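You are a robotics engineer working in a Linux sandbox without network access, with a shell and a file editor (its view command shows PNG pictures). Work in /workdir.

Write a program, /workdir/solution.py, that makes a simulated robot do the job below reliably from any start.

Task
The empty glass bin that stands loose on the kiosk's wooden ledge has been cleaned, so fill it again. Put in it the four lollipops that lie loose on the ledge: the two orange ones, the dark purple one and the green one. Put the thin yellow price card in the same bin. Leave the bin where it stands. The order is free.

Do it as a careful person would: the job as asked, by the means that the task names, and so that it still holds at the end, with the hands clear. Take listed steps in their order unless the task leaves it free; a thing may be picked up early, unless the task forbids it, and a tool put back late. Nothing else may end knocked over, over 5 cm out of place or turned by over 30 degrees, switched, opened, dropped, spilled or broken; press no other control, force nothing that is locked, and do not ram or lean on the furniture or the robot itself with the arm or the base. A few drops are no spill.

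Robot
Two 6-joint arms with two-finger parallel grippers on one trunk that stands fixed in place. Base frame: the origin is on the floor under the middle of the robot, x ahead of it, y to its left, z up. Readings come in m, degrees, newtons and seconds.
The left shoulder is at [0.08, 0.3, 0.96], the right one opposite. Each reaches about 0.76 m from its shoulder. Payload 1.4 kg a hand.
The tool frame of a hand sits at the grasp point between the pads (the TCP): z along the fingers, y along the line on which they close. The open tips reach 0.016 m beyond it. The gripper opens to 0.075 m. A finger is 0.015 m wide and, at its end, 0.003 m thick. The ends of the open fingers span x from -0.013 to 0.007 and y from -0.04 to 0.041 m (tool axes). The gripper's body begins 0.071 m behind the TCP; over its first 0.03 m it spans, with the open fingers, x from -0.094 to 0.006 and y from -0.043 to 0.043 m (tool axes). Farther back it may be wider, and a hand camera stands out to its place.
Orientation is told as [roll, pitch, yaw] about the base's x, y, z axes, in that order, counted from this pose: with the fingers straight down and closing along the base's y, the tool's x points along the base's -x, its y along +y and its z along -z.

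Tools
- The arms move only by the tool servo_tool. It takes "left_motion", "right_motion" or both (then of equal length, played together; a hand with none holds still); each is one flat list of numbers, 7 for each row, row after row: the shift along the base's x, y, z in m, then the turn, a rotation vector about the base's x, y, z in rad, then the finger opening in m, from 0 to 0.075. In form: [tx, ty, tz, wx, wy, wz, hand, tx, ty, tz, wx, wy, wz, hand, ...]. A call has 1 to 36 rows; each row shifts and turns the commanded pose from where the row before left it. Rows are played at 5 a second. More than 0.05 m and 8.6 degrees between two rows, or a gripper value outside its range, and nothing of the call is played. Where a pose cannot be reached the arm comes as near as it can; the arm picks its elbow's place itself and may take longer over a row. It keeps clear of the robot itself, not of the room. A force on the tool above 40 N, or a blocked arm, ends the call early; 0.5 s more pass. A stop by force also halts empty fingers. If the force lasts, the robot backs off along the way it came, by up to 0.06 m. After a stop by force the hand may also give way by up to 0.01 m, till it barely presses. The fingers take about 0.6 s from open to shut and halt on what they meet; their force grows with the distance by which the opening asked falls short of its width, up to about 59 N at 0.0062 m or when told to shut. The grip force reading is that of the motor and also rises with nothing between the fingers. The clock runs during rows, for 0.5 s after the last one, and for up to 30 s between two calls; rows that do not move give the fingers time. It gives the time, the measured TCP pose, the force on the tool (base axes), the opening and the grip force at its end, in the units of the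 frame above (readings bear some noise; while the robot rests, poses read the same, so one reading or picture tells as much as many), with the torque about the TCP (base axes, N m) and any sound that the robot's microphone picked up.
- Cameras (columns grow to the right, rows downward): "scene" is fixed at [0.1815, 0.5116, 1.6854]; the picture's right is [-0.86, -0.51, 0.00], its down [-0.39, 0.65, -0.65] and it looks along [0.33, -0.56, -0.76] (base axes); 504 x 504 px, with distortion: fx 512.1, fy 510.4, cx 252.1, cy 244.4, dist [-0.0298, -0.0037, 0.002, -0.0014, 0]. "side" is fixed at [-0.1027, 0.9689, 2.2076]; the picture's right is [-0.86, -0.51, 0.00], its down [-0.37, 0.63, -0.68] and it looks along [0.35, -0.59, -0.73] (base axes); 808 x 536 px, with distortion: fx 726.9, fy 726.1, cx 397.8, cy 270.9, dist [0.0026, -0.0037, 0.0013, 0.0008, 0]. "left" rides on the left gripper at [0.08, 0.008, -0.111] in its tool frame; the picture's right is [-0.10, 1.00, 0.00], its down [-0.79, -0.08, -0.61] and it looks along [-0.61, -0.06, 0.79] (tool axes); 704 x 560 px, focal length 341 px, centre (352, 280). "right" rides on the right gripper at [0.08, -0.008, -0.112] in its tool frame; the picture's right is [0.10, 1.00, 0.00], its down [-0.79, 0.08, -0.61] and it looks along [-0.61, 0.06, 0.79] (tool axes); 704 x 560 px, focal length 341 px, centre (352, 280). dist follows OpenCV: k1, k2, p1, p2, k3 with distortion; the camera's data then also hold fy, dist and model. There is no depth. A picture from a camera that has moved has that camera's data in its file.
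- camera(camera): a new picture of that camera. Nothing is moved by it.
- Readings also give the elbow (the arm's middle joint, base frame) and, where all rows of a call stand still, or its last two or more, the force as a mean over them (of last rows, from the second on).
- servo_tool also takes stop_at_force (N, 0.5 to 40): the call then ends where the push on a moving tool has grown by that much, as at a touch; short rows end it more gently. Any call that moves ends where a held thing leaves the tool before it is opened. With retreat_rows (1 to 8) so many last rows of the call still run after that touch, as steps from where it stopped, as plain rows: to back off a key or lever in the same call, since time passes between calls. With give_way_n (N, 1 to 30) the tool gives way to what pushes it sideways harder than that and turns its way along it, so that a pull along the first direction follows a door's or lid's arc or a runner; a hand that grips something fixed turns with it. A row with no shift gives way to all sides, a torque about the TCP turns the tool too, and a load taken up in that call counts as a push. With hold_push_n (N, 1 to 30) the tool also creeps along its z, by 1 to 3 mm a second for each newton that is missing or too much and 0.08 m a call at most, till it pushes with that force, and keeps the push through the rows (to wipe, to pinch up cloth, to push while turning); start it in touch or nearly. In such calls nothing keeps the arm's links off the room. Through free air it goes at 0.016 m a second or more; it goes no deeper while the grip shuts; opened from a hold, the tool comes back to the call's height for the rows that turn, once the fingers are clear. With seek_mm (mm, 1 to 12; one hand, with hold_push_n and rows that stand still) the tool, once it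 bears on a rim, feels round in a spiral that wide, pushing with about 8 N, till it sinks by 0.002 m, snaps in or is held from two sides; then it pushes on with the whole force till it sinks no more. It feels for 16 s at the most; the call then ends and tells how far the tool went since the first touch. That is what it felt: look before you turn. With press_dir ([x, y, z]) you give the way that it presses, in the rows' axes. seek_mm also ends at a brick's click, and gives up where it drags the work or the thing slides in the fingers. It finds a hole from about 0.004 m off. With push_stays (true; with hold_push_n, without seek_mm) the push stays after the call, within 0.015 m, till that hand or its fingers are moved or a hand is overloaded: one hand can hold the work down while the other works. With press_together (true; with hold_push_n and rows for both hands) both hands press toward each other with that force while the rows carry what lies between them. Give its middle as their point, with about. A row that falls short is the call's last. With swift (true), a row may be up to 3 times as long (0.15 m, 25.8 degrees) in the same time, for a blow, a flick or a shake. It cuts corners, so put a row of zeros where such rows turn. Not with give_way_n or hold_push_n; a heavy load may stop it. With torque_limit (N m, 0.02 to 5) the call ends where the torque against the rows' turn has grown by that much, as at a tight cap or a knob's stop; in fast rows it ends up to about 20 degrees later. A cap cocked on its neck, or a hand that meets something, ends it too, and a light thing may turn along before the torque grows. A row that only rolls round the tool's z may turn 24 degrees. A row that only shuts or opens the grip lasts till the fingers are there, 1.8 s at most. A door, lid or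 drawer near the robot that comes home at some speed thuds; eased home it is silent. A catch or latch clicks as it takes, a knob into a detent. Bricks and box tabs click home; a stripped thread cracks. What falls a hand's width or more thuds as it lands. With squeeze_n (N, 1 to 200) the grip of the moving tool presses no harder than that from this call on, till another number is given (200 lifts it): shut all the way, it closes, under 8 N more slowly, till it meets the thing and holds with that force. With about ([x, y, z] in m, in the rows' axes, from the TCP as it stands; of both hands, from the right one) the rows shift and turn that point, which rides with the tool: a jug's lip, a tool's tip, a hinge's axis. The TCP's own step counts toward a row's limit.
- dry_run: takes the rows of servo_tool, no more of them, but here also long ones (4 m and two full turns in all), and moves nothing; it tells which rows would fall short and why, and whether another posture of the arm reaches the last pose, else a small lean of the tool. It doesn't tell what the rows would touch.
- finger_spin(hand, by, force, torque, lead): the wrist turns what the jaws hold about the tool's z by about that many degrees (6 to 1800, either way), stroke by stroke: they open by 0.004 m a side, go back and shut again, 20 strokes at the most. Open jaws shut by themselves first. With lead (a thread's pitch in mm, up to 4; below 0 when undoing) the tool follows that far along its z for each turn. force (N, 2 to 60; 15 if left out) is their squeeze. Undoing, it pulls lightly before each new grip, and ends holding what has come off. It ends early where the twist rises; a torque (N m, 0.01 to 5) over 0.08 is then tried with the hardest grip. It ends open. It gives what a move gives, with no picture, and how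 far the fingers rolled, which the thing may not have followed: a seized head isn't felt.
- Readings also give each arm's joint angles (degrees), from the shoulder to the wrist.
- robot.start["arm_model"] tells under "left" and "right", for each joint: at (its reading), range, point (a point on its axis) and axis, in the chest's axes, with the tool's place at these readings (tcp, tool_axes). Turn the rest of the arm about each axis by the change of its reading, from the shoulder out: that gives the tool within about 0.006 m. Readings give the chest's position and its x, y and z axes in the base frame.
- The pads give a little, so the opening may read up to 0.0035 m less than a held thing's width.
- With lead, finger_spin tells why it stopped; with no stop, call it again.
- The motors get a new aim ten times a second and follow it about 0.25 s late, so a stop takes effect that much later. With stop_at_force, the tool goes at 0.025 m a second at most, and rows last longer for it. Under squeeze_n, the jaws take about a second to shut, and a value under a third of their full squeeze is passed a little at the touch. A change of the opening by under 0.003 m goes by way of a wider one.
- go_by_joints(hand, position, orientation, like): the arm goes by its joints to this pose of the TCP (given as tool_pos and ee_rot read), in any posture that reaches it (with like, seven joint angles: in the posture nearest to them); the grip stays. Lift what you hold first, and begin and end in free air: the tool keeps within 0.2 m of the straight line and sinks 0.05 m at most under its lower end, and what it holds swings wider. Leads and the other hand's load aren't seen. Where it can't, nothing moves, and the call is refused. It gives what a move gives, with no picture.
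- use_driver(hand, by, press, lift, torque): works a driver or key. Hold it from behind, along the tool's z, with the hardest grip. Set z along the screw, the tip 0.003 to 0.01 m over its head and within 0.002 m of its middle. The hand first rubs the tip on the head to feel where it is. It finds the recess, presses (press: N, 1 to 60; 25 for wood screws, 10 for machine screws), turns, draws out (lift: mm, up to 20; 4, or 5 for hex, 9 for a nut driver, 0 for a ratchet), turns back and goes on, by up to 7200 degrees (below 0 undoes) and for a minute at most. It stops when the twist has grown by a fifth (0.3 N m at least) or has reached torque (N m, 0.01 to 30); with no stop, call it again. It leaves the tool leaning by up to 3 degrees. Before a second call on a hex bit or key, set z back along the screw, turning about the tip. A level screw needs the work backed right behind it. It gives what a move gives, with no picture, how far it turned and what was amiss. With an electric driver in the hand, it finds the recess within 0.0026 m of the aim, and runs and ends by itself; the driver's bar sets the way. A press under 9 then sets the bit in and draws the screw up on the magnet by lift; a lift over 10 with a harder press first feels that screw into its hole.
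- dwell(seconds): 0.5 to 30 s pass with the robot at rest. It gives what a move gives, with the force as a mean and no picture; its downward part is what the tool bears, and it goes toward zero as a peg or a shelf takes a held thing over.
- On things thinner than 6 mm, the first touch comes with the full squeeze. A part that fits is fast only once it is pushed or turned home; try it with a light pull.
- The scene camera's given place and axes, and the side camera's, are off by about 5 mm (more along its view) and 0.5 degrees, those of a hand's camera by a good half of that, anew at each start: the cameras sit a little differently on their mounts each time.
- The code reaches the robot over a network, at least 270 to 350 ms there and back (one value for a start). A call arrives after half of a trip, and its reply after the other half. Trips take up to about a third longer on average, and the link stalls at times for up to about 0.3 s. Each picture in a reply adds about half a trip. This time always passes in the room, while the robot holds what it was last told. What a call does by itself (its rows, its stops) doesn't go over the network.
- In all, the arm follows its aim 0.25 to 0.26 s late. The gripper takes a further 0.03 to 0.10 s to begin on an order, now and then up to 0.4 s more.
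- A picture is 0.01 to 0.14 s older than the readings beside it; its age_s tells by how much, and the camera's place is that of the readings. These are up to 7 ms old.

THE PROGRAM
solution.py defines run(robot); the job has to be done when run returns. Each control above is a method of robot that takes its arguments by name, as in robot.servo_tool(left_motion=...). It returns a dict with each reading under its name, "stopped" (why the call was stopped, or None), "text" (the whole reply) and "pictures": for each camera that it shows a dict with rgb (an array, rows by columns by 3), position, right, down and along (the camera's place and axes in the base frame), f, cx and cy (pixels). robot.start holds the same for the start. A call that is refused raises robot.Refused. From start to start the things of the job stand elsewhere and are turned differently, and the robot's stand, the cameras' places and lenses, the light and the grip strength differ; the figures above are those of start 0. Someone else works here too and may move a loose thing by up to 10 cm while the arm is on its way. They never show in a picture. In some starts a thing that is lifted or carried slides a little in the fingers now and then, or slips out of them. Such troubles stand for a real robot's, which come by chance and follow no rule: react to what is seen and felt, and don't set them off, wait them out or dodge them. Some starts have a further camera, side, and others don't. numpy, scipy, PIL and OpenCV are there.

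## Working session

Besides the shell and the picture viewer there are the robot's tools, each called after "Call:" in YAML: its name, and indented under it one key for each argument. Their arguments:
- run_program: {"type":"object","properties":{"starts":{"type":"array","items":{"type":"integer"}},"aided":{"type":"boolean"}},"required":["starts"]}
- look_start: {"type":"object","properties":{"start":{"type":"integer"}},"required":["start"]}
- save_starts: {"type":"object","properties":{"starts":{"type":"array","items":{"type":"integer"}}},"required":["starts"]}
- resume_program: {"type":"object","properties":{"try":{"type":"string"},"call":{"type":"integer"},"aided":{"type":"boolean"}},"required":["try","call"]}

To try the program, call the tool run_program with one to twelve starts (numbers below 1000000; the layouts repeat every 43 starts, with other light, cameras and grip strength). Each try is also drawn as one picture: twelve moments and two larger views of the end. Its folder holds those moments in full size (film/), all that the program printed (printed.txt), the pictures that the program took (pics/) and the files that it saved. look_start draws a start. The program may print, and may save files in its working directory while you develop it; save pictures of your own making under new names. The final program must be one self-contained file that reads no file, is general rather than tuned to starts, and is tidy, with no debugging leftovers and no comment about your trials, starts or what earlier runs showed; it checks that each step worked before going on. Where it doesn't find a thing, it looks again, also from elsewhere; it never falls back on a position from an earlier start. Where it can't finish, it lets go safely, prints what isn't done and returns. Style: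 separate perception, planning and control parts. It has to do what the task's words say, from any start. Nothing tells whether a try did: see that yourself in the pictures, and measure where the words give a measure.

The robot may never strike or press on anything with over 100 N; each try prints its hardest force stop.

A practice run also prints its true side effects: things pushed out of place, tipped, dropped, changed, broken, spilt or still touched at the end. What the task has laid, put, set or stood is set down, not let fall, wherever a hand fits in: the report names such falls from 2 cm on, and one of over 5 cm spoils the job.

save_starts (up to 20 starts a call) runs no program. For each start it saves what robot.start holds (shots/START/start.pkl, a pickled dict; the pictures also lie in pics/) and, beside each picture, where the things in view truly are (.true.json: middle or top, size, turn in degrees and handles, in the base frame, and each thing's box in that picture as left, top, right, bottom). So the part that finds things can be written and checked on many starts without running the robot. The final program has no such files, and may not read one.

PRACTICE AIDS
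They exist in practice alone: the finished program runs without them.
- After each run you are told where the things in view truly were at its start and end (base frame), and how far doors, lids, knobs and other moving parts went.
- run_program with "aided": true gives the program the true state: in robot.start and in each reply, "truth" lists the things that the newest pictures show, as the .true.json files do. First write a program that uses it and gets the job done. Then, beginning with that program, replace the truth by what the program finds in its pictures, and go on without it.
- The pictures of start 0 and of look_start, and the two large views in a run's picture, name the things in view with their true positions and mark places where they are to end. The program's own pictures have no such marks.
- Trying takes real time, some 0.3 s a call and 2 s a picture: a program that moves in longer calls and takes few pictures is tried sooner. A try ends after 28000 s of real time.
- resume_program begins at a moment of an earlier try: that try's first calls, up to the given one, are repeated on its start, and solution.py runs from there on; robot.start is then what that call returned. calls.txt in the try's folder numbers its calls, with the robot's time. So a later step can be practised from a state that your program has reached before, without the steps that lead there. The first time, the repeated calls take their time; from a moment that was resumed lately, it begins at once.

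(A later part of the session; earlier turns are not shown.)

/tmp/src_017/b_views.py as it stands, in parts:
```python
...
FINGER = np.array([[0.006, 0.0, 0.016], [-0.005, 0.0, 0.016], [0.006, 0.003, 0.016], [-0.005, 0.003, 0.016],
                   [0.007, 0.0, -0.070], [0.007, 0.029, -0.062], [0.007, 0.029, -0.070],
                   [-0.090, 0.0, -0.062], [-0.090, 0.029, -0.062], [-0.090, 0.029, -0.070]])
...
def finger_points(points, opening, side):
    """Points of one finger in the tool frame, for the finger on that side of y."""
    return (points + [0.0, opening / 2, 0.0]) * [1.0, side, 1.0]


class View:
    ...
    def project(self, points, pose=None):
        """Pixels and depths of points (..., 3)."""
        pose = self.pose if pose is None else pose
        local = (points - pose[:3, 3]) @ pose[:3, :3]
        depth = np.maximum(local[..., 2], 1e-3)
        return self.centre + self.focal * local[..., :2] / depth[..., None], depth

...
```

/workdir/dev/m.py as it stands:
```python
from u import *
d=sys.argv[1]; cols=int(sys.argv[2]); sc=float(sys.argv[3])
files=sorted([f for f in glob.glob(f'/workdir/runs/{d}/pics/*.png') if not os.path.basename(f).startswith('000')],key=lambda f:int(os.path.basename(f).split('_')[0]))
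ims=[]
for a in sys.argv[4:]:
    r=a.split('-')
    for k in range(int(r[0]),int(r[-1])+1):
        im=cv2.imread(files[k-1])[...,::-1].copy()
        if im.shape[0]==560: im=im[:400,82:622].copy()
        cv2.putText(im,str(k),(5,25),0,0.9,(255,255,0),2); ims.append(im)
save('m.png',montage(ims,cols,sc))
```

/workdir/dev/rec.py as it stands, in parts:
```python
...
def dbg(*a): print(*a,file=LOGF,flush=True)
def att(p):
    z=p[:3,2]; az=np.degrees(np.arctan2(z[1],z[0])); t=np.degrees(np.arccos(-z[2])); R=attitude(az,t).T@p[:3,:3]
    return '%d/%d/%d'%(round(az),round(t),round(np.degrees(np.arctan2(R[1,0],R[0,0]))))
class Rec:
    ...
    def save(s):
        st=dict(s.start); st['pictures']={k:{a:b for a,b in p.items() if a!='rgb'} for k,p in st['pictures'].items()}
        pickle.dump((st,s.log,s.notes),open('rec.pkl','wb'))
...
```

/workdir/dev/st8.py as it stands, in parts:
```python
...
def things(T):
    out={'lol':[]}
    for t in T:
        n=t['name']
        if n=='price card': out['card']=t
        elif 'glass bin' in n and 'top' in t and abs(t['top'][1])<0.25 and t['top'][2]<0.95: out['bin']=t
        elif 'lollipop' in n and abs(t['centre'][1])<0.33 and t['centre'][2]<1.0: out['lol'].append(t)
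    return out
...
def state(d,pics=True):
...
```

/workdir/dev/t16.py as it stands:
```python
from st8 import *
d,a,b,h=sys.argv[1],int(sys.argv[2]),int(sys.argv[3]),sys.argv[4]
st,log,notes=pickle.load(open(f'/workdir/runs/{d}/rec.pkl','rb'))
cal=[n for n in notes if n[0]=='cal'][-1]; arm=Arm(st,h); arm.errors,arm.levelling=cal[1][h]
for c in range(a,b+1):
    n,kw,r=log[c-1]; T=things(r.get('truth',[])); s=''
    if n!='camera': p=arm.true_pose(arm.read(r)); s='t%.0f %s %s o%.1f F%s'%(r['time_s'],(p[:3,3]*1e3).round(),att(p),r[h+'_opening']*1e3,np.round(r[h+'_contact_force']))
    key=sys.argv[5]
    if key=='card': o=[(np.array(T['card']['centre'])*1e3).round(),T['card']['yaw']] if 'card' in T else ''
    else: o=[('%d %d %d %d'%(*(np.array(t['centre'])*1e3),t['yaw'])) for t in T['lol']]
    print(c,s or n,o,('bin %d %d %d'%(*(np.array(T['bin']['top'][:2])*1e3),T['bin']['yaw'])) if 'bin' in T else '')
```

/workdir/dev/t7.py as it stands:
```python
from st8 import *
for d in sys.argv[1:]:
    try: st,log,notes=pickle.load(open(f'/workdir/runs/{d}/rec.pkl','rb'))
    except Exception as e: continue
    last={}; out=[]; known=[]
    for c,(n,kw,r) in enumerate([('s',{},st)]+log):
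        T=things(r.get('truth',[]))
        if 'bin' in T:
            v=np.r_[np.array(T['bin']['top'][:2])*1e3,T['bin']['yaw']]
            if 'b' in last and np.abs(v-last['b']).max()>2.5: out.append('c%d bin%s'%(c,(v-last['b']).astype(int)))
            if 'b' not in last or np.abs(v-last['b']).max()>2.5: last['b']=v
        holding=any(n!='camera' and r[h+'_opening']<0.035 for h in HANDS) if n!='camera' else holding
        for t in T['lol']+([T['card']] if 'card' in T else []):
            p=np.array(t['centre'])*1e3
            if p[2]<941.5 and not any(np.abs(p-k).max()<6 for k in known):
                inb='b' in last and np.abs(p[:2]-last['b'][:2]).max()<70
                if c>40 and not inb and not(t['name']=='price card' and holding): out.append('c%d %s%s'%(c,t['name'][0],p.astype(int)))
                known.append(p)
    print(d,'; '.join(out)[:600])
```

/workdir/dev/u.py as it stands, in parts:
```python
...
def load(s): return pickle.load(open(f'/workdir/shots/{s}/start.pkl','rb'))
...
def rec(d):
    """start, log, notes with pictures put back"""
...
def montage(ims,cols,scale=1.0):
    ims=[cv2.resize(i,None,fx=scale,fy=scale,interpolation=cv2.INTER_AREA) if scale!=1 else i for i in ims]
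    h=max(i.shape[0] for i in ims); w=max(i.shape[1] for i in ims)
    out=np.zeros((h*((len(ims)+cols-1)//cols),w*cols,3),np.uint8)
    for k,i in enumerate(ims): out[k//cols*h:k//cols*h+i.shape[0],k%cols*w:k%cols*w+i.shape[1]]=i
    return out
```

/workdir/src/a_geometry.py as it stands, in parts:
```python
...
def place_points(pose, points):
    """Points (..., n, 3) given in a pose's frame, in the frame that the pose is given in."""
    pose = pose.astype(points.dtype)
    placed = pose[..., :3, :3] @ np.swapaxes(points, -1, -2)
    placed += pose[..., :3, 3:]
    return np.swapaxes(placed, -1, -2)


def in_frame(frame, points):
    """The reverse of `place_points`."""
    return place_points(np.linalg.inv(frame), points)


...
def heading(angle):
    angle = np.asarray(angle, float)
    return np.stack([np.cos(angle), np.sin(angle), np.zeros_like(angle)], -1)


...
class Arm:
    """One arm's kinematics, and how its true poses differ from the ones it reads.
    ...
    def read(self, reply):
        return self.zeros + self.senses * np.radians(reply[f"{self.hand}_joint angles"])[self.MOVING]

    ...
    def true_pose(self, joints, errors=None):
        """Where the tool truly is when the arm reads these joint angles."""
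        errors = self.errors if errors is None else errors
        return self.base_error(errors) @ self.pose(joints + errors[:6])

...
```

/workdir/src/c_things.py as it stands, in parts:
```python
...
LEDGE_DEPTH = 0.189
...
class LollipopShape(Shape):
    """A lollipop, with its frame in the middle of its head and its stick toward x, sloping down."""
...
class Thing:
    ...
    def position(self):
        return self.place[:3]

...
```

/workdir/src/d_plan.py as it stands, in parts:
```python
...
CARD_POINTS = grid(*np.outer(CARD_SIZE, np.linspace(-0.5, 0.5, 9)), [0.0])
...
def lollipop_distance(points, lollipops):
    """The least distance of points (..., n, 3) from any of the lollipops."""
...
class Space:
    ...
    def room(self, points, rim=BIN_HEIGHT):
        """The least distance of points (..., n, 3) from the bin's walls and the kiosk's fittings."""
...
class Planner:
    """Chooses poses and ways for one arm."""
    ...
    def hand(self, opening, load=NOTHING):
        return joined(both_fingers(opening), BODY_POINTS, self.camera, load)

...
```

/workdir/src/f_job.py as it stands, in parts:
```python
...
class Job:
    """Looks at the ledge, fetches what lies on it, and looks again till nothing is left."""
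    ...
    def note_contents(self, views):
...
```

```bash
cd /workdir; for s in 160 138 134 153; do echo == $s; grep -B4 "low enough" runs/024_start$s/dbg.txt | grep -E "PUT|entered|low enough" | cut -c1-150 | sed 's/  */ /g' | grep -v PRINT; done; echo; grep -B7 "missed a" runs/024_start155/dbg.txt | cut -c1-170 | sed 's/  */ /g'
```

```text
== 160
[c318 p73] PUT 24/48/50 3.5 [ 0.601 -0.001 0.979]
[c326 p74] entered [ 5.3 5.7 21.9] [ 2.2 -3.1 0.1] F [1.8, 1.5, 2.0] lows [10, 20, 20]
[c326 p74] PUT 24/48/50 3.5 [ 0.601 -0.001 0.979]
[c335 p75] entered [ 5.1 5.4 21.2] [ 2.4 -3.2 0.3] F [-4.5, -2.2, -2.2] lows [4, 10, 20, 20]
== 138
[c289 p61] PUT 36/33/-101 4.6 [0.566 0.024 0.978]
[c297 p62] entered [ 7.3 5. 21.7] [ 2.2 -4.1 0.5] F [-1.5, -1.7, 0.6] lows [13, 22, 21]
[c297 p62] PUT 36/33/-101 4.6 [0.566 0.024 0.978]
[c305 p63] entered [ 6.4 5.7 22.2] [ 2. -3.7 -0. ] F [-3.0, -3.4, -0.9] lows [13, 22, 21]
[c305 p63] PUT 36/33/-101 4.6 [0.566 0.024 0.978]
[c313 p64] entered [ 3.3 2.8 14.1] [ 1.3 -2.3 -0.2] F [4.6, 3.3, 1.1] lows [6, 14, 13]
== 134
[c265 p58] PUT 70/60/-50 4.4 [0.577 0.007 0.981]
[c273 p59] entered [ 5.5 5.8 17.6] [ 1.7 -3.7 1.1] F [1.1, 0.0, 2.1] lows [10, 17, 15]
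[c273 p59] PUT 70/60/-50 4.4 [0.577 0.007 0.981]
[c281 p60] entered [ 3.3 5.2 17.2] [ 1.3 -3.4 1.5] F [-6.4, -1.5, -3.5] lows [9, 18, 15]
[c281 p60] PUT 70/60/-50 4.4 [0.577 0.007 0.981]
[c289 p61] entered [ 3.5 6.1 17.4] [ 1.4 -3.4 1.4] F [-6.1, -1.2, -2.7] lows [9, 16, 15]
== 153
[c263 p58] PUT 11/23/-130 3.7 [ 0.482 -0.037 0.978]
[c271 p59] entered [ 9.4 4.8 17.2] [ 1.6 -3.8 0.1] F [-0.3, 2.3, 3.1] lows [10, 16, 15]
[c271 p59] PUT 11/23/-130 3.7 [ 0.482 -0.037 0.978]
[c279 p60] entered [ 4.2 -2.3 17. ] [-0.1 -2.9 -0.7] F [-0.7, -0.9, 1.1] lows [10, 16, 14]
[c279 p60] PUT 11/23/-130 3.7 [ 0.482 -0.037 0.978]
[c287 p61] entered [ 5.9 3.5 19.2] [ 1.3 -3.5 -0. ] F [-5.8, -5.3, -4.5] lows [11, 19, 16]
[c348 p76] PUT 56/45/-85 3.7 [ 0.513 -0.034 0.976]
[c356 p77] entered [ 6.1 2.7 17.2] [ 1.5 -2.8 0.2] F [3.4, 1.2, 3.6] lows [7, 16, 14]
[c356 p77] PUT 56/45/-85 3.7 [ 0.513 -0.034 0.976]
[c364 p78] entered [ 4.7 4.4 16.8] [ 1.5 -3. 0.9] F [-0.4, 0.5, -0.2] lows [8, 16, 15]

[c171 p45] find lollipop 2 [0.603 0.059 0.945 0.567] 0.71; [ 0.616 -0.039 0.945 0.231] 0.69; [ 0.746 -0.008 0.945 0.025] 0.59; next 0.29
[c171 p45] PLAN left [ 0.616 -0.039 0.945 0.231] 12/70/9 1.9 o0.049 1/55/1 11.4 [ 0.608 -0.041 0.946] [0.589 0.071 0.977]
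[c176 p45] entered [ 0.4 -0.1 -0. ] [ 0.3 0.1 -0.1] F [-3.0, 3.2, -1.3] lows [-7, 2, -1, 0]
[c178 p46] refine lollipop 1 [ 0.611 -0.035 0.945 0.312] d [-5.2 4.1 0. 4.7] 0.30
[c183 p46] entered [ 2.2 -4.8 9.6] [-1.2 -1.3 -0.1] F [-8.1, 8.1, -2.0] lows [1, 2, -1, 5]
[c184 p46] grip left 0.0229 26.1
[c185 p46] release left 0.0493
[c185 p46] PRINT Setback: the fingers missed a lollipop's head.
```

```bash
cd /workdir/dev; python t16.py 024_start145 262 288 right card | cut -c1-150; echo; python t16.py 024_start134 262 300 right card | grep -v camera | cut -c1-150;  python m.py 024_start145 3 0.8 57 58 59 60 61 62; cp ../v/m.png ../v/m1.png;  python m.py 024_start134 3 0.8 56 57 58 59 60 61
```

```text
262 t697 [ 519. -162.  944.] -1/26/2 o0.1 F[ 2. -2.  7.] [array([ 519., -168.,  931.]), -90.0] bin 610 22 87
263 t699 [ 517. -162.  944.] -1/26/2 o0.1 F[-1. -3.  4.] [array([ 518., -167.,  931.]), -90.0] bin 610 22 87
264 t701 [ 519. -164.  945.] -1/28/2 o0.1 F[7. 3. 7.] [array([ 518., -166.,  931.]), -90.0] bin 610 22 87
265 t703 [ 517. -165.  957.] -1/27/2 o0.1 F[-4. -1. -2.] [array([ 518., -166.,  931.]), -90.0] bin 610 22 87
266 t705 [ 518. -165. 1022.] -3/25/0 o0.1 F[-6. -1. -4.] [array([ 518., -166.,  931.]), -90.0] bin 610 22 87
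267 t709 [ 476. -197. 1042.] -5/16/90 o74.8 F[4. 1. 3.] [array([ 518., -166.,  931.]), -90.0] bin 610 22 87
268 t711 [ 476. -197. 1042.] -5/16/90 o74.8 F[4. 2. 2.] [array([ 518., -166.,  931.]), -90.0] bin 610 22 87
269 camera [array([ 518., -166.,  931.]), -90.0] bin 610 22 87
270 t718 [ 454. -152. 1047.] 26/16/-88 o74.8 F[ 2. -1.  1.] [array([ 518., -166.,  931.]), -90.0] bin 610 22 87
271 t720 [ 454. -152. 1046.] 26/16/-88 o74.8 F[-1. -1.  0.] [array([ 518., -166.,  931.]), -90.0] bin 610 22 87
272 camera [array([ 518., -166.,  931.]), -90.0] bin 610 22 87
273 t736 [ 421. -110.  931.] -30/90/90 o29.8 F[-1. -0.  2.] [array([ 518., -166.,  931.]), -90.0] bin 610 22 87
274 t738 [ 462. -132.  937.] -30/90/90 o29.8 F[-2. -2. -1.] [array([ 518., -166.,  931.]), -90.0] bin 610 22 87
275 t740 [ 469. -137.  936.] -30/90/91 o29.8 F[-3. -1.  1.] [array([ 510., -167.,  940.]), -91.0] bin 610 22 87
276 t741 [ 469. -137.  932.] -30/90/90 o29.8 F[1. 1. 1.] [array([ 473., -245.,    3.]), -81.0] bin 610 22 87
277 t743 [ 469. -137.  931.] -30/90/90 o0.0 F[-1. -0.  1.] [array([ 473., -244.,    1.]), -81.0] bin 610 22 87
278 t745 [ 469. -138.  984.] -30/90/90 o0.0 F[ 0.  0. -3.] [array([ 473., -244.,    1.]), -81.0] bin 610 22 87
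279 t747 [ 469. -138.  984.] -30/90/90 o0.0 F[ 1.  1. -2.] [array([ 473., -244.,    1.]), -81.0] bin 610 22 87
280 camera [array([ 473., -244.,    1.]), -81.0] bin 610 22 87
281 t751 [ 469. -135.  984.] -30/90/90 o0.0 F[0. 0. 4.] [array([ 473., -244.,    1.]), -81.0] bin 610 22 87
282 t756 [ 560.   15. 1073.] 26/54/52 o0.0 F[-10.  -6.  -5.] [array([ 473., -244.,    1.]), -81.0] bin 610 22 87
283 t757 [ 560.   15. 1073.] 26/54/51 o0.0 F[-5. -3. -3.] [array([ 473., -244.,    1.]), -81.0] bin 610 22 87
284 camera [array([ 473., -244.,    1.]), -81.0] bin 610 22 87
285 t760 [ 563.   18. 1016.] 27/45/51 o0.0 F[-8. -4. -4.] [array([ 473., -244.,    1.]), -81.0] bin 610 22 87
286 t762 [ 564.   18. 1002.] 26/43/51 o0.0 F[2. 2. 2.] [array([ 473., -244.,    1.]), -81.0] bin 610 22 87
287 t764 [ 564.   17. 1002.] 27/43/51 o21.9 F[0. 0. 1.] [array([ 473., -244.,    1.]), -81.0] bin 610 22 87
288 t766 [ 559.   16. 1065.] 26/53/51 o21.9 F[7. 3. 3.] [array([ 473., -244.,    1.]), -81.0] bin 610 22 87

262 t681 [ 471. -143.  933.] -23/90/-90 o0.1 F[-3. -1.  2.] [array([ 517., -186.,  934.]), -90.0] bin 588 3 -5
263 t684 [ 472. -142.  980.] -23/90/-91 o0.1 F[ 0.  1. -3.] [array([ 518., -186.,  981.]), -90.0] bin 588 3 -5
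264 t685 [ 472. -142.  980.] -23/90/-91 o0.1 F[-0.  1. -2.] [array([ 518., -186.,  982.]), -90.0] bin 588 3 -5
266 t689 [ 470. -141.  980.] -23/90/-90 o0.1 F[ 2.  1. -2.] [array([ 517., -187.,  981.]), -90.0] bin 588 3 -5
267 t694 [ 551.  -24. 1068.] 69/82/-49 o0.1 F[-9. -2. -1.] [array([ 590.,    9., 1049.]), 4.0] bin 588 3 -5
268 t695 [ 551.  -24. 1068.] 69/82/-49 o0.1 F[-5. -1. -2.] [array([ 590.,    9., 1049.]), 4.0] bin 588 3 -5
270 t698 [ 553.  -21. 1034.] 70/65/-51 o0.1 F[-8. -3. -2.] [array([ 591.,    2., 1002.]), -12.0] bin 588 3 -5
271 t700 [ 556.  -18. 1034.] 69/63/-53 o0.1 F[-4. -2.  0.] [array([ 594.,    5., 1002.]), -13.0] bin 588 3 -5
272 t702 [ 558.  -19. 1032.] 69/63/-53 o0.1 F[-3.  0.  3.] [array([ 595.,    6., 1001.]), -12.0] bin 588 3 -5
273 t703 [ 558.  -18. 1035.] 69/63/-53 o0.1 F[1. 0. 2.] [array([ 595.,    6., 1001.]), -12.0] bin 588 3 -5
274 t707 [ 553.  -23. 1070.] 69/82/-50 o0.1 F[5. 3. 0.] [array([ 593.,   11., 1051.]), 4.0] bin 588 3 -5
275 t709 [ 553.  -24. 1068.] 69/83/-50 o0.1 F[ 4.  2. -0.] [array([ 592.,   10., 1050.]), 4.0] bin 588 3 -5
276 t710 [ 553.  -24. 1068.] 69/83/-50 o0.1 F[4. 2. 0.] [array([ 592.,   10., 1050.]), 4.0] bin 588 3 -5
278 t713 [ 552.  -22. 1034.] 70/65/-51 o0.1 F[-5. -2. -1.] [array([ 590.,    1., 1001.]), -11.0] bin 588 3 -5
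279 t715 [ 555.  -19. 1035.] 70/63/-52 o0.1 F[-1. -0.  2.] [array([ 592.,    5., 1002.]), -13.0] bin 588 3 -5
280 t717 [ 556.  -20. 1032.] 69/62/-53 o0.0 F[-0. -0.  4.] [array([ 593.,    5., 1001.]), -13.0] bin 588 3 -5
281 t718 [ 555.  -18. 1034.] 70/63/-53 o0.0 F[-6. -2. -4.] [array([ 593.,    5., 1001.]), -13.0] bin 588 3 -5
282 t722 [ 554.  -25. 1074.] 69/83/-51 o0.0 F[5. 2. 2.] [array([ 593.,    9., 1056.]), 4.0] bin 588 3 -5
283 t724 [ 550.  -23. 1069.] 70/83/-50 o0.0 F[3. 2. 3.] [array([ 591.,    8., 1052.]), 4.0] bin 588 3 -5
284 t725 [ 551.  -23. 1069.] 70/83/-50 o0.0 F[ 0. -0.  2.] [array([ 591.,    8., 1051.]), 4.0] bin 588 3 -5
286 t728 [ 554.  -22. 1034.] 69/65/-51 o0.0 F[-4. -2.  0.] [array([ 592.,    1., 1001.]), -12.0] bin 588 3 -5
287 t730 [ 556.  -19. 1033.] 70/63/-53 o0.0 F[-4. -2. -0.] [array([ 594.,    4., 1001.]), -13.0] bin 588 3 -5
288 t731 [ 556.  -19. 1032.] 69/63/-53 o0.0 F[-0. -1.  5.] [array([ 594.,    4., 1001.]), -13.0] bin 588 3 -5
289 t733 [ 556.  -17. 1034.] 69/63/-53 o0.0 F[-6. -1. -3.] [array([ 594.,    4., 1001.]), -13.0] bin 588 3 -5
290 t735 [ 553.  -23. 1072.] 69/83/-51 o0.0 F[4. 2. 1.] [array([ 593.,   10., 1054.]), 4.0] bin 588 3 -5
291 t740 [ 470. -141.  989.] -23/90/-91 o0.0 F[-0. -2.  3.] [array([ 518., -187.,  991.]), -90.0] bin 588 3 -5
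292 t742 [ 471. -143.  985.] -23/90/-90 o0.0 F[-1. -2.  2.] [array([ 517., -187.,  986.]), -90.0] bin 588 3 -5
293 t744 [ 469. -143.  953.] -23/90/-90 o0.0 F[ 1. -1.  3.] [array([ 516., -188.,  954.]), -90.0] bin 588 3 -5
294 t746 [ 470. -143.  934.] -23/90/-90 o0.0 F[-2. -2.  2.] [array([ 517., -187.,  935.]), -90.0] bin 588 3 -5
295 t748 [ 470. -142.  934.] -23/90/-90 o30.3 F[-1. -2.  3.] [array([ 518., -187.,  931.]), -91.0] bin 588 3 -5
296 t750 [ 419. -120.  930.] -23/90/-90 o30.3 F[ 3.  2. -2.] [array([ 518., -187.,  931.]), -91.0] bin 588 3 -5
297 t755 [ 301. -381. 1041.] -17/8/-2 o74.1 F[-1.  1. -2.] [array([ 518., -187.,  931.]), -91.0] bin 588 3 -5
298 t761 [ 301. -381. 1041.] -17/8/-2 o74.1 F[-2.  1. -2.] [array([ 518., -187.,  931.]), -91.0] bin 588 3 -5
299 t762 [ 301. -381. 1041.] -17/8/-2 o74.1 F[-2.  1. -1.] [array([ 518., -187.,  931.]), -91.0] bin 588 3 -5
```

View /workdir/v/m1.png

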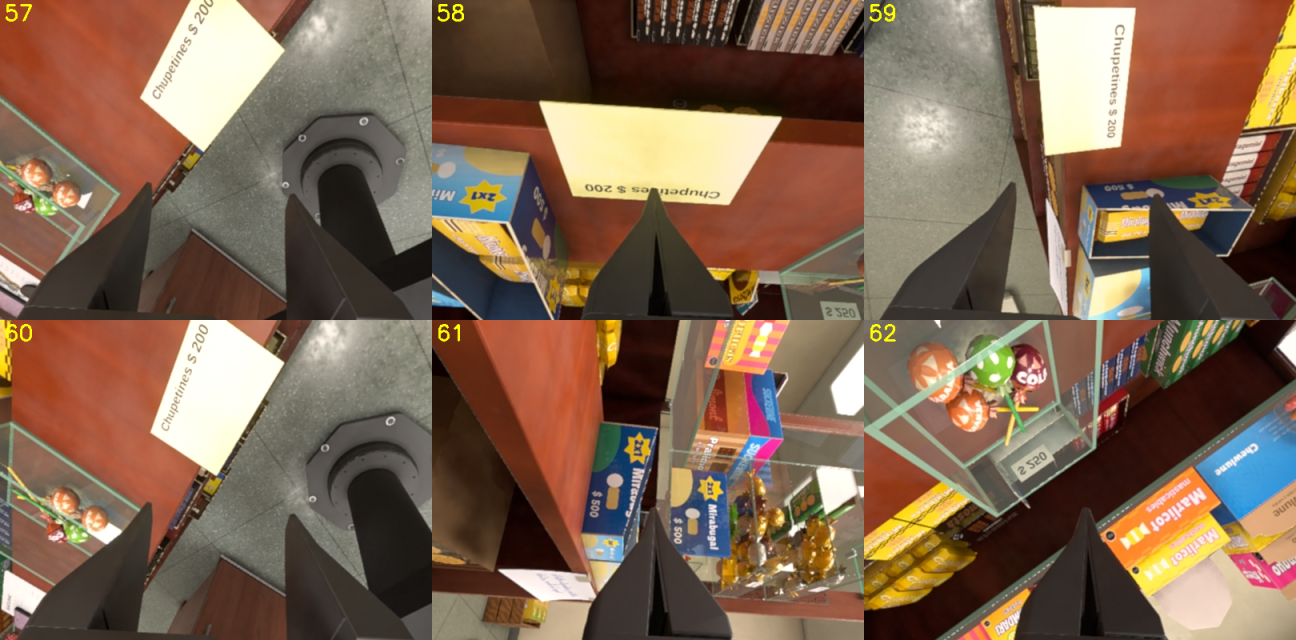

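View /workdir/v/m.png

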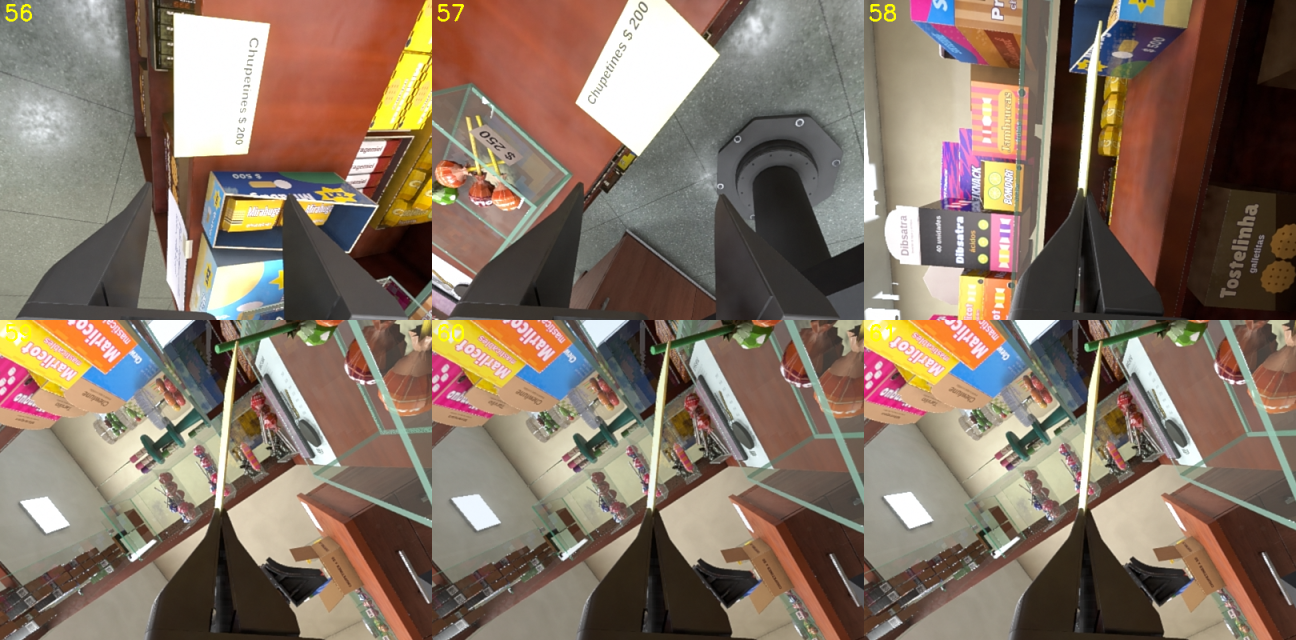

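```bash
cd /workdir/dev; cat > t17.py <<'E'
from st8 import *
def lols(T,off):
    out=[]
    for t in T['lol']:
        c=np.array(t['centre'])+off; s=np.clip((c[2]-0.9485)/0.0352,-0.145,0.95) if c[2]<0.985 else 0
        h=c-0.0352*np.r_[np.sqrt(1-s*s)*heading(np.radians(t['yaw']))[:2],s]
        out.append(Thing(LollipopShape(-np.arcsin(s)),np.r_[h,np.radians(t['yaw'])],1))
    return out
for a in sys.argv[1:]:
    d,c=a.split(':'); c=int(c)
    st,log,notes,arms,space,V=state(d); arm=arms['right']
    t0=things(st['truth'])['bin']; off=np.r_[space.bin.place[:2]-t0['top'][:2],0]
    put=[n for n in notes if n[0]=='put' and n[1]<c][-1]; way,held=put[2],put[3]; ld=place_points(held,CARD_POINTS)
    e=[int(re.search(r' p(\d+)\]',l)[1]) for l in open(f'/workdir/runs/{d}/dbg.txt') if 'contents' in l and int(re.search(r'\[c(\d+)',l)[1])<c]
    n=12 if any(('p%d]'%e[-1]) in l and 'find bin 12' in l for l in open(f'/workdir/runs/{d}/dbg.txt')) else 2
    j=Job.__new__(Job); j.space=space; j.lollipops_in=0; j.card_in=False; j.note_contents(V[e[-1]-n:e[-1]])
    T=lols(things(log[c-2][2]['truth']),off); pose=arm.true_pose(arm.read(log[c-2][2])); f=lambda t:(in_frame(space.bin.frame,t.position[None])[0]*1e3).round()
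    print(a,'views',n); print('  true',*['%s y%.0f s%.2f;'%(f(t),np.degrees(t.place[3]),t.shape.sloping[2,0]) for t in T]); print('  seen',*['%s y%.0f s%.2f c%.2f;'%(f(t),np.degrees(t.place[3]),t.shape.sloping[2,0],t.certainty) for t in j.filled])
    P=Planner(arm,space)
    for nm,p in (('plan',way[0]),('block',pose)):
        laid=place_points(p,ld); k=laid[:,2].argmin()
        print('  ',nm,'low',(in_frame(space.bin.frame,laid[k:k+1])[0]*1e3).round(),'to true',[round(1e3*float(lollipop_distance(laid,[t]))) for t in T],'to seen %.0f'%(1e3*lollipop_distance(laid,j.filled)),'room card %.0f hand %.0f'%(1e3*space.room(laid),1e3*space.room(place_points(p,P.hand(0.0)))))
    print('   way to seen',(1e3*lollipop_distance(place_points(way,ld),j.filled)).round())
E
python t17.py 024_start160:326 024_start138:297 024_start134:273 024_start153:271 024_start153:356
cat > t18.py <<'E'
from st8 import *
ims=[]
for a in sys.argv[1:]:
    d,k=a.split(':'); st,log,notes,arms,space,V=state(d); v=V[int(k)-1]; im=v.rgb.copy(); F=space.ledge.front; R=space.ledge.right_end
    for x,z in ((F,0.93),(F,0.912),(F+LEDGE_DEPTH,0.93)):
        P=np.linspace([x,R-0.02,z],[x,R+0.5,z],120); px,dp=v.project(P)
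        for p in px[dp>0.02]: cv2.circle(im,tuple(np.clip(p,-999,9999).astype(int)),1,(0,255,255),-1)
    for s in (1,-1):
        for p in v.project(place_points(v.tool,finger_points(FINGER[:4],v.opening,s)))[0]: cv2.circle(im,tuple(p.astype(int)),1,(0,255,0),-1)
    ims.append(im)
save('m.png',montage(ims,2))
E
python t18.py 024_start145:61 024_start134:58
```

```text
024_start160:326 views 12
  true [-9. 40. 18.] y36 s-0.14; [ 2. 13. 18.] y20 s-0.14; [  6. -31.  18.] y-19 s-0.10; [-55.  31.  18.] y80 s-0.04;
  seen [ 3. 12. 18.] y20 s-0.14 c0.64; [  7. -32.  18.] y342 s-0.14 c0.58; [-8. 40. 18.] y36 s-0.14 c0.55; [-50.  27.  24.] y75 s-0.14 c0.54;
   plan low [-12. -16.   6.] to true [25, 4, 2, 40] to seen 3 room card 15 hand 24
   block low [-20. -24.  30.] to true [44, 24, -3, 41] to seen -2 room card 20 hand 30
   way to seen [ 3. -5.  7. 32. 60.]
024_start138:297 views 2
  true [ 3. 28. 18.] y28 s-0.14; [ -6. -33.  18.] y-49 s-0.13; [-45. -35.  18.] y-166 s0.27; [19. -6. 18.] y-13 s-0.01;
  seen [ -1. -28.  18.] y316 s-0.14 c0.74; [-36. -30.  22.] y181 s0.34 c0.72; [ 4. 27. 20.] y27 s-0.14 c0.66; [17. -8. 12.] y345 s0.10 c0.65;
   plan low [-26.  -9.   6.] to true [4, 3, 1, -2] to seen -2 room card 15 hand 25
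   block low [ 30. -51.  30.] to true [21, -2, 3, 15] to seen -2 room card 4 hand 30
   way to seen [-2. -7. -0. 14. 36.]
024_start134:273 views 2
  true [ 23. -41.  18.] y-128 s0.04; [-4. 27. 18.] y-44 s0.16; [16.  3. 18.] y-61 s0.16; [ 59. -39.  18.] y-78 s0.81;
  seen [ 56. -36.  22.] y342 s0.10 c0.85; [ 21. -35.  21.] y226 s0.10 c0.83; [-8. 25. 21.] y316 s-0.14 c0.80; [11.  2. 16.] y298 s0.10 c0.67;
   plan low [ 21. -30.   7.] to true [0, 0, -1, 26] to seen -2 room card 20 hand 22
   block low [ 29. -38.  27.] to true [-4, 16, 10, 17] to seen -6 room card 14 hand 30
   way to seen [-2. -9.  0. 24. 50.]
024_start153:271 views 2
  true [ -4. -29.  18.] y29 s-0.14; [-33. -14.  18.] y11 s-0.14; [53. 24. 18.] y-170 s0.27; [ 0. 12. 18.] y30 s-0.04;
  seen [-33. -12.  21.] y12 s-0.14 c0.78; [ -5. -27.  19.] y29 s-0.14 c0.76; [ 2. 13. 21.] y31 s-0.14 c0.64; [41. 21. 19.] y176 s0.10 c0.55;
   plan low [ 23. -16.   8.] to true [2, 2, -1, -2] to seen 0 room card 14 hand 21
   block low [35. -9. 26.] to true [11, 14, 1, -2] to seen -5 room card 10 hand 30
   way to seen [ 0. -4.  3. 24. 48.]
024_start153:356 views 12
  true [ -4. -29.  18.] y29 s-0.14; [-33. -14.  18.] y11 s-0.14; [62. 28. 18.] y-162 s0.30; [ 3. 14. 18.] y30 s-0.14;
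  seen [ -4. -26.  16.] y30 s-0.14 c0.66; [-33. -11.  17.] y11 s-0.14 c0.62; [ 2. 16. 18.] y30 s-0.14 c0.54;
   plan low [57. 16.  7.] to true [3, 9, -1, 3] to seen 3 room card 9 hand 23
   block low [66. 20. 25.] to true [18, 28, -4, 20] to seen 19 room card 6 hand 30
   way to seen [ 3. 12. 24. 44. 69.]
```

View /workdir/v/m.png

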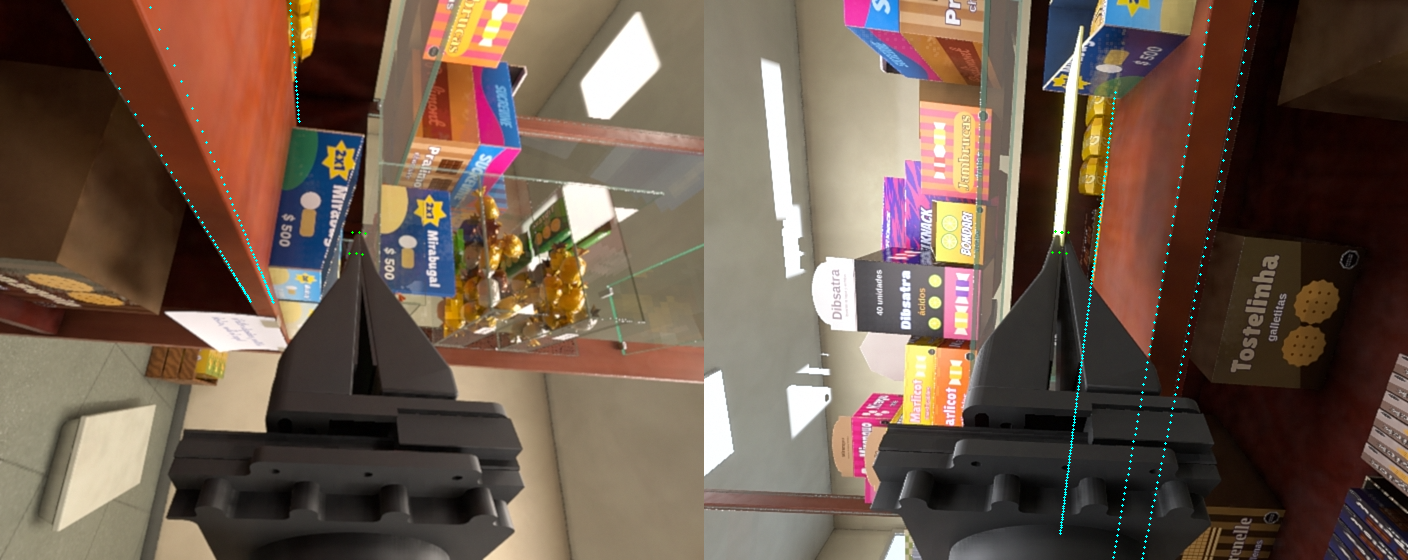

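```bash
cd /workdir/dev; cat > t19.py <<'E'
from st8 import *
d,a,b,h=sys.argv[1],int(sys.argv[2]),int(sys.argv[3]),sys.argv[4]
st,log,notes=pickle.load(open(f'/workdir/runs/{d}/rec.pkl','rb'))
cal=[n for n in notes if n[0]=='cal'][-1]; arm=Arm(st,h); arm.errors,arm.levelling=cal[1][h]
print('errors',np.degrees(arm.errors[:6]).round(1))
t=0
for c in range(a,b+1):
    n,kw,r=log[c-1]
    if n=='camera': continue
    rows=np.reshape(kw[h+'_motion'],(-1,7)); s=rows[:,:6].sum(0)
    print(c,'dt %.1f'%(r['time_s']-t),'rows',len(rows),(s*np.r_[[1e3]*3,[57.3]*3]).round(1),'q',np.degrees(arm.read(r)).round(1),r['text'][:0]); t=r['time_s']
print(log[b-3][2]['text'][:1500])
E
python t19.py 024_start145 272 277 right; cd ..; for s in 151 154 155 160 163 135 138 134 162 153 147; do grep -h "CARD" runs/024_start$s/dbg.txt | cut -c1-100 | sed "s/^/$s /"; done; ls runs/024_start145/film | head -20
```

```text
errors [-0.2  0.6 -0.2  3.2 -1.1  3.6]
273 dt 735.9 rows 36 [ -51.5   33.1 -114.   145.1 -108.4 -123.9] q [ 51.8  28.4 131.1 -75.3  83.2  97.6] 
274 dt 2.0 rows 6 [ 44.  -22.    6.2   0.4  -1.2   0.1] q [ 43.6  31.5 128.5 -84.2  75.2  89.5] 
275 dt 1.6 rows 4 [ 6.9 -4.9 -3.2 -0.   0.3  0. ] q [ 42.2  32.  128.1 -84.1  73.8  90. ] 
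276 dt 1.5 rows 3 [-1.6 -2.  -4.1 -1.1  1.   0. ] q [ 42.   32.  128.2 -83.1  73.3  90.1] 
277 dt 2.2 rows 6 [0. 0. 0. 0. 0. 0.] q [ 42.   32.3 128.2 -83.5  73.3  89.9] 
time_s: 739.5
left_tool_pos: [0.3078, 0.3814, 1.0424]
left_ee_rot: [-0.3, -8.6, 13.5]
left_contact_force: [0.1, -0.6, 0.1]
left_moment: [0.05, -0.05, 0.0]
left_opening: 0.0749
left_grip_force: 0.1
left_joint angles: [-18.1, 0.9, 0.0, 88.5, 82.1, 89.0, -4.6]
left_elbow: [0.0849, 0.3059, 1.2213]
right_tool_pos: [0.4615, -0.1348, 0.9475]
right_ee_rot: [90.1, 0.2, -121.6]
right_contact_force: [-2.8, -1.0, 1.4]
right_moment: [0.03, -0.02, -0.07]
right_opening: 0.0298
right_grip_force: 0.0
right_joint angles: [42.2, 32.0, 0.0, 141.9, -84.1, 163.8, 90.0]
right_elbow: [0.1744, -0.1929, 1.1812]
right joints allow a turn about the tool's z of: [20.0, -210.0]
chest position: [0.0, -0.0, 0.9599]
chest axes: [[1.0, 0.0, 0.0], [0.0, 1.0, 0.0], [0.0, 0.0, 1.0]]
151 [c314 p66] CARD right [ 0.569 -0.14   0.931 -0.025] -35/90/90 0.5 o0.030 43/59/53 2.8 [ 0.527 -0.131
154 [c274 p60] CARD right [ 0.551 -0.174  0.931  1.558] -36/90/90 2.4 o0.030 40/47/50 1.7 [ 0.518 -0.156
155 [c329 p75] CARD right [ 0.563 -0.121  0.931  1.459] -33/90/90 2.8 o0.030 31/59/50 4.2 [ 0.524 -0.146
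160 [c307 p72] CARD right [ 0.565 -0.161  0.931  0.119] -33/90/90 0.4 o0.030 25/49/50 3.6 [ 0.521 -0.148
163 [c269 p62] CARD right [ 0.571 -0.205  0.931  1.571] -37/90/90 7.4 o0.030 37/48/60 2.5 [ 0.531 -0.18 
135 [c264 p60] CARD right [ 0.52  -0.137  0.931  1.59 ] -30/90/90 5.6 o0.030 32/49/50 1.8 [ 0.48  -0.11 
138 [c281 p60] CARD right [ 0.522 -0.159  0.931  2.861] -24/90/-90 0.3 o0.030 37/32/-103 4.9 [ 0.479 -0.
138 [c463 p99] CARD right [ 0.523 -0.179  0.931  2.867] -25/90/-90 0.4 o0.030 36/37/-103 4.2 [ 0.481 -0.
134 [c258 p57] CARD right [ 0.509 -0.179  0.931  1.577] -23/90/-90 4.7 o0.030 56/54/-60 3.9 [ 0.47  -0.1
134 [c340 p75] CARD right [ 0.51  -0.181  0.931  1.546] -27/90/-90 5.9 o0.030 21/38/-84 3.9 [ 0.471 -0.1
162 [c301 p72] CARD right [ 0.526 -0.106  0.931  1.583] -5/90/-90 5.5 o0.030 12/59/-58 3.9 [ 0.485 -0.06
153 [c256 p57] CARD right [ 0.455 -0.178  0.931  1.59 ] -23/90/-90 8.4 o0.030 13/24/-130 4.0 [ 0.414 -0.
153 [c340 p75] CARD right [ 0.454 -0.18   0.931  1.583] -24/90/-90 7.6 o0.030 5/30/-130 4.7 [ 0.414 -0.1
147 [c257 p59] CARD right [ 0.512 -0.168  0.931  1.764] -23/90/-90 2.6 o0.030 57/48/-83 3.5 [ 0.471 -0.1
00_0s.png
01_28s.png
02_66s.png
03_93s.png
04_145s.png
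05_245s.png
06_317s.png
07_458s.png
08_576s.png
09_711s.png
10_993s.png
11_1091s.png
```

```bash
cd /workdir/dev; python t7.py $(cd ../runs; ls -d 024_* 023_*); for a in 160 138 162; do grep -B3 "under the fingertips" ../runs/024_start$a/dbg.txt | cut -c1-140 | sed 's/  */ /g' | grep -v PRINT; done; cat > /tmp/q.py <<'E'
import pickle
st,log,notes=pickle.load(open('/workdir/runs/024_start145/rec.pkl','rb'))
for c in (274,275,276):
    r=log[c-1][2]; print(c,[t for t in r['truth'] if t['name']=='price card'],{k:v for k,v in r.items() if 'sound' in k or 'heard' in k}, [l for l in r['text'].split('\n') if 'ound' in l or 'hear' in l])
E
python /tmp/q.py
```

```text
023_start114 
023_start137 c203 l[ 692 -188  939]
023_start141 
024_start134 c178 l[ 618 -192  939]
024_start135 
024_start138 c479 bin[4 3 0]
024_start145 
024_start147 
024_start151 c210 d[715 207 938]
024_start153 
024_start154 
024_start155 
024_start160 
024_start162 
024_start163 
[c225 p54] DRAG right [ 0.595 -0.179 0.931 0.038] 9/30/0 0.7 o0.000 9/30/0 0.2 [ 0.601 -0.183 0.948] [ 0.566 -0.183 0.948]
[c228 p54] entered [-0.4 0.3 -0.4] [-0.1 0.1 0. ] F [-8.0, -1.1, -1.5] lows [3, 0]
[c230 p55] refine card 1 [ 0.602 -0.164 0.933 0.106] d [ 7.1 15. 1.5 3.9] 0.35
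[c365 p78] DRAG right [ 0.524 -0.157 0.931 2.867] 19/26/0 0.2 o0.000 19/26/0 0.0 [ 0.534 -0.159 0.948] [ 0.528 -0.159 0.948]
[c368 p78] entered [-0.3 -0. -0.9] [-0.2 0.3 0.3] F [6.1, 2.4, 1.2] lows [-3, -1]
[c370 p79] refine card 1 [ 0.54 -0.166 0.933 2.88 ] d [16.1 -9.8 2.2 0.7] 0.16
[c224 p54] DRAG right [ 0.552 -0.137 0.931 1.558] 12/26/0 0.5 o0.000 12/26/0 0.2 [ 0.563 -0.136 0.948] [ 0.532 -0.136 0.948]
[c227 p54] entered [ 0.2 -0.6 -0.3] [ 0.1 -0.2 -0.2] F [0.9, 0.6, 0.4] lows [2, 0]
[c229 p55] refine card 1 [ 0.55 -0.136 0.93 1.596] d [-2.2 0.8 -0.8 2.1] -0.05
274 [{'name': 'price card', 'centre': [0.518, -0.166, 0.931], 'size': [0.1, 0.07, 0.001], 'yaw': -90.0, 'tilt': 0, 'foot_top_z': [0.93, 0.931]}] {} []
275 [{'name': 'price card', 'centre': [0.51, -0.167, 0.94], 'size': [0.1, 0.07, 0.001], 'yaw': -91.0, 'tilt': 41, 'foot_top_z': [0.916, 0.963]}] {} []
276 [{'name': 'price card', 'centre': [0.473, -0.245, 0.003], 'size': [0.1, 0.07, 0.001], 'yaw': -81.0, 'tilt': 178, 'foot_top_z': [0.0, 0.005]}] {'heard': 'thud'} ['heard: thud']
```

```bash
cd /workdir/dev; cat > t20.py <<'E'
from st8 import *
for d in sys.argv[1:]:
    st,log,notes=pickle.load(open(f'/workdir/runs/{d}/rec.pkl','rb'))
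    cal=[n for n in notes if n[0]=='cal'][-1]; arm=Arm(st,'right'); arm.errors,arm.levelling=cal[1]['right']
    last=None; prev=None
    for c,(n,kw,r) in enumerate(log,1):
        if n=='camera': continue
        T=things(r.get('truth',[])); p=arm.true_pose(arm.read(r))
        if 'card' in T:
            v=np.r_[np.array(T['card']['centre'])*1e3,T['card']['yaw']]
            if last is not None and np.abs(v-last)[:3].max()>4 and v[2]<945 and last[2]<933 and 'hold_push_n' not in kw:
                print(d,c,'t%.0f'%r['time_s'],last,'->',v,'tcp',(prev[:3,3]*1e3).round(),'->',(p[:3,3]*1e3).round(),att(p),'o%.0f'%(1e3*r['right_opening']))
            last=v
        prev=p
E
python t20.py $(cd ../runs; ls -d 024_* 023_* 017_* 011_*)
```

```text
Traceback (most recent call last):
  File "/workdir/dev/t20.py", line 3, in <module>
    st,log,notes=pickle.load(open(f'/workdir/runs/{d}/rec.pkl','rb'))
                 ~~~~~~~~~~~^^^^^^^^^^^^^^^^^^^^^^^^^^^^^^^^^^^^^^^^^
EOFError: Ran out of input
```

```bash
cd /workdir/dev; ls -la ../runs/024_*/rec.pkl | awk '{print $5,$9}'; for d in $(cd ../runs; ls -d 024_* 023_* 017_*); do python t20.py $d 2>&1 | tail -4 | grep -v -E "~~~|pickle|File"; done
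```

```text
1824382 ../runs/024_start134/rec.pkl
1496846 ../runs/024_start135/rec.pkl
2381557 ../runs/024_start138/rec.pkl
1839113 ../runs/024_start145/rec.pkl
1449928 ../runs/024_start147/rec.pkl
1701132 ../runs/024_start151/rec.pkl
1893468 ../runs/024_start153/rec.pkl
1523648 ../runs/024_start154/rec.pkl
1808867 ../runs/024_start155/rec.pkl
1761059 ../runs/024_start160/rec.pkl
1635236 ../runs/024_start162/rec.pkl
1519732 ../runs/024_start163/rec.pkl
017_start74 194 t590 [ 569. -180.  931. -178.] -> [ 570. -180.  939. -178.] tcp [ 523. -166.  935.] -> [ 524. -165.  935.] -35/90/90 o0
017_start98 99 t281 [ 612. -146.  931.   11.] -> [ 615. -154.  930.    6.] tcp [ 300. -380. 1041.] -> [ 300. -379. 1041.] -13/8/2 o75
023_start114 242 t634 [ 586. -216.  931.   83.] -> [ 650. -241.  931.   90.] tcp [ 554. -225. 1035.] -> [ 587. -218.  967.] 9/26/0 o0
024_start138 286 t769 [ 519. -163.  931.  164.] -> [ 519. -163.  938.  164.] tcp [ 477. -154.  933.] -> [ 477. -154.  935.] -24/90/-90 o0
024_start138 367 t974 [ 521. -162.  931.  165.] -> [ 580. -182.  931.  165.] tcp [ 537. -158. 1034.] -> [ 532. -159.  963.] 19/25/0 o0
024_start138 432 t1143 [ 526. -183.  931.  165.] -> [ 521. -183.  931.  165.] tcp [ 528. -177.  946.] -> [ 526. -177.  949.] 4/26/0 o0
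024_start138 469 t1240 [ 520. -184.  931.  165.] -> [ 520. -184.  936.  165.] tcp [ 481. -169.  933.] -> [ 481. -169.  932.] -25/90/-90 o0
024_start145 275 t740 [ 518. -166.  931.  -90.] -> [ 510. -167.  940.  -91.] tcp [ 462. -132.  937.] -> [ 469. -137.  936.] -30/90/91 o30
024_start153 260 t696 [ 468. -177.  931.  -89.] -> [ 469. -177.  936.  -89.] tcp [ 414. -152.  933.] -> [ 415. -152.  932.] -23/90/-90 o0
024_start153 345 t906 [ 468. -180.  931.  -89.] -> [ 468. -179.  936.  -89.] tcp [ 413. -154.  932.] -> [ 413. -154.  933.] -24/90/-90 o0
024_start160 227 t636 [ 598. -177.  931. -178.] -> [ 651. -153.  931. -173.] tcp [ 556. -190. 1033.] -> [ 592. -184.  969.] 9/30/0 o0
024_start160 315 t866 [ 567. -156.  931. -173.] -> [ 568. -156.  938. -174.] tcp [ 522. -148.  935.] -> [ 522. -147.  936.] -33/90/91 o1
024_start162 226 t616 [ 545. -135.  931.  -90.] -> [ 597. -104.  931.  -88.] tcp [ 521. -146. 1028.] -> [ 556. -137.  968.] 12/26/0 o0
```

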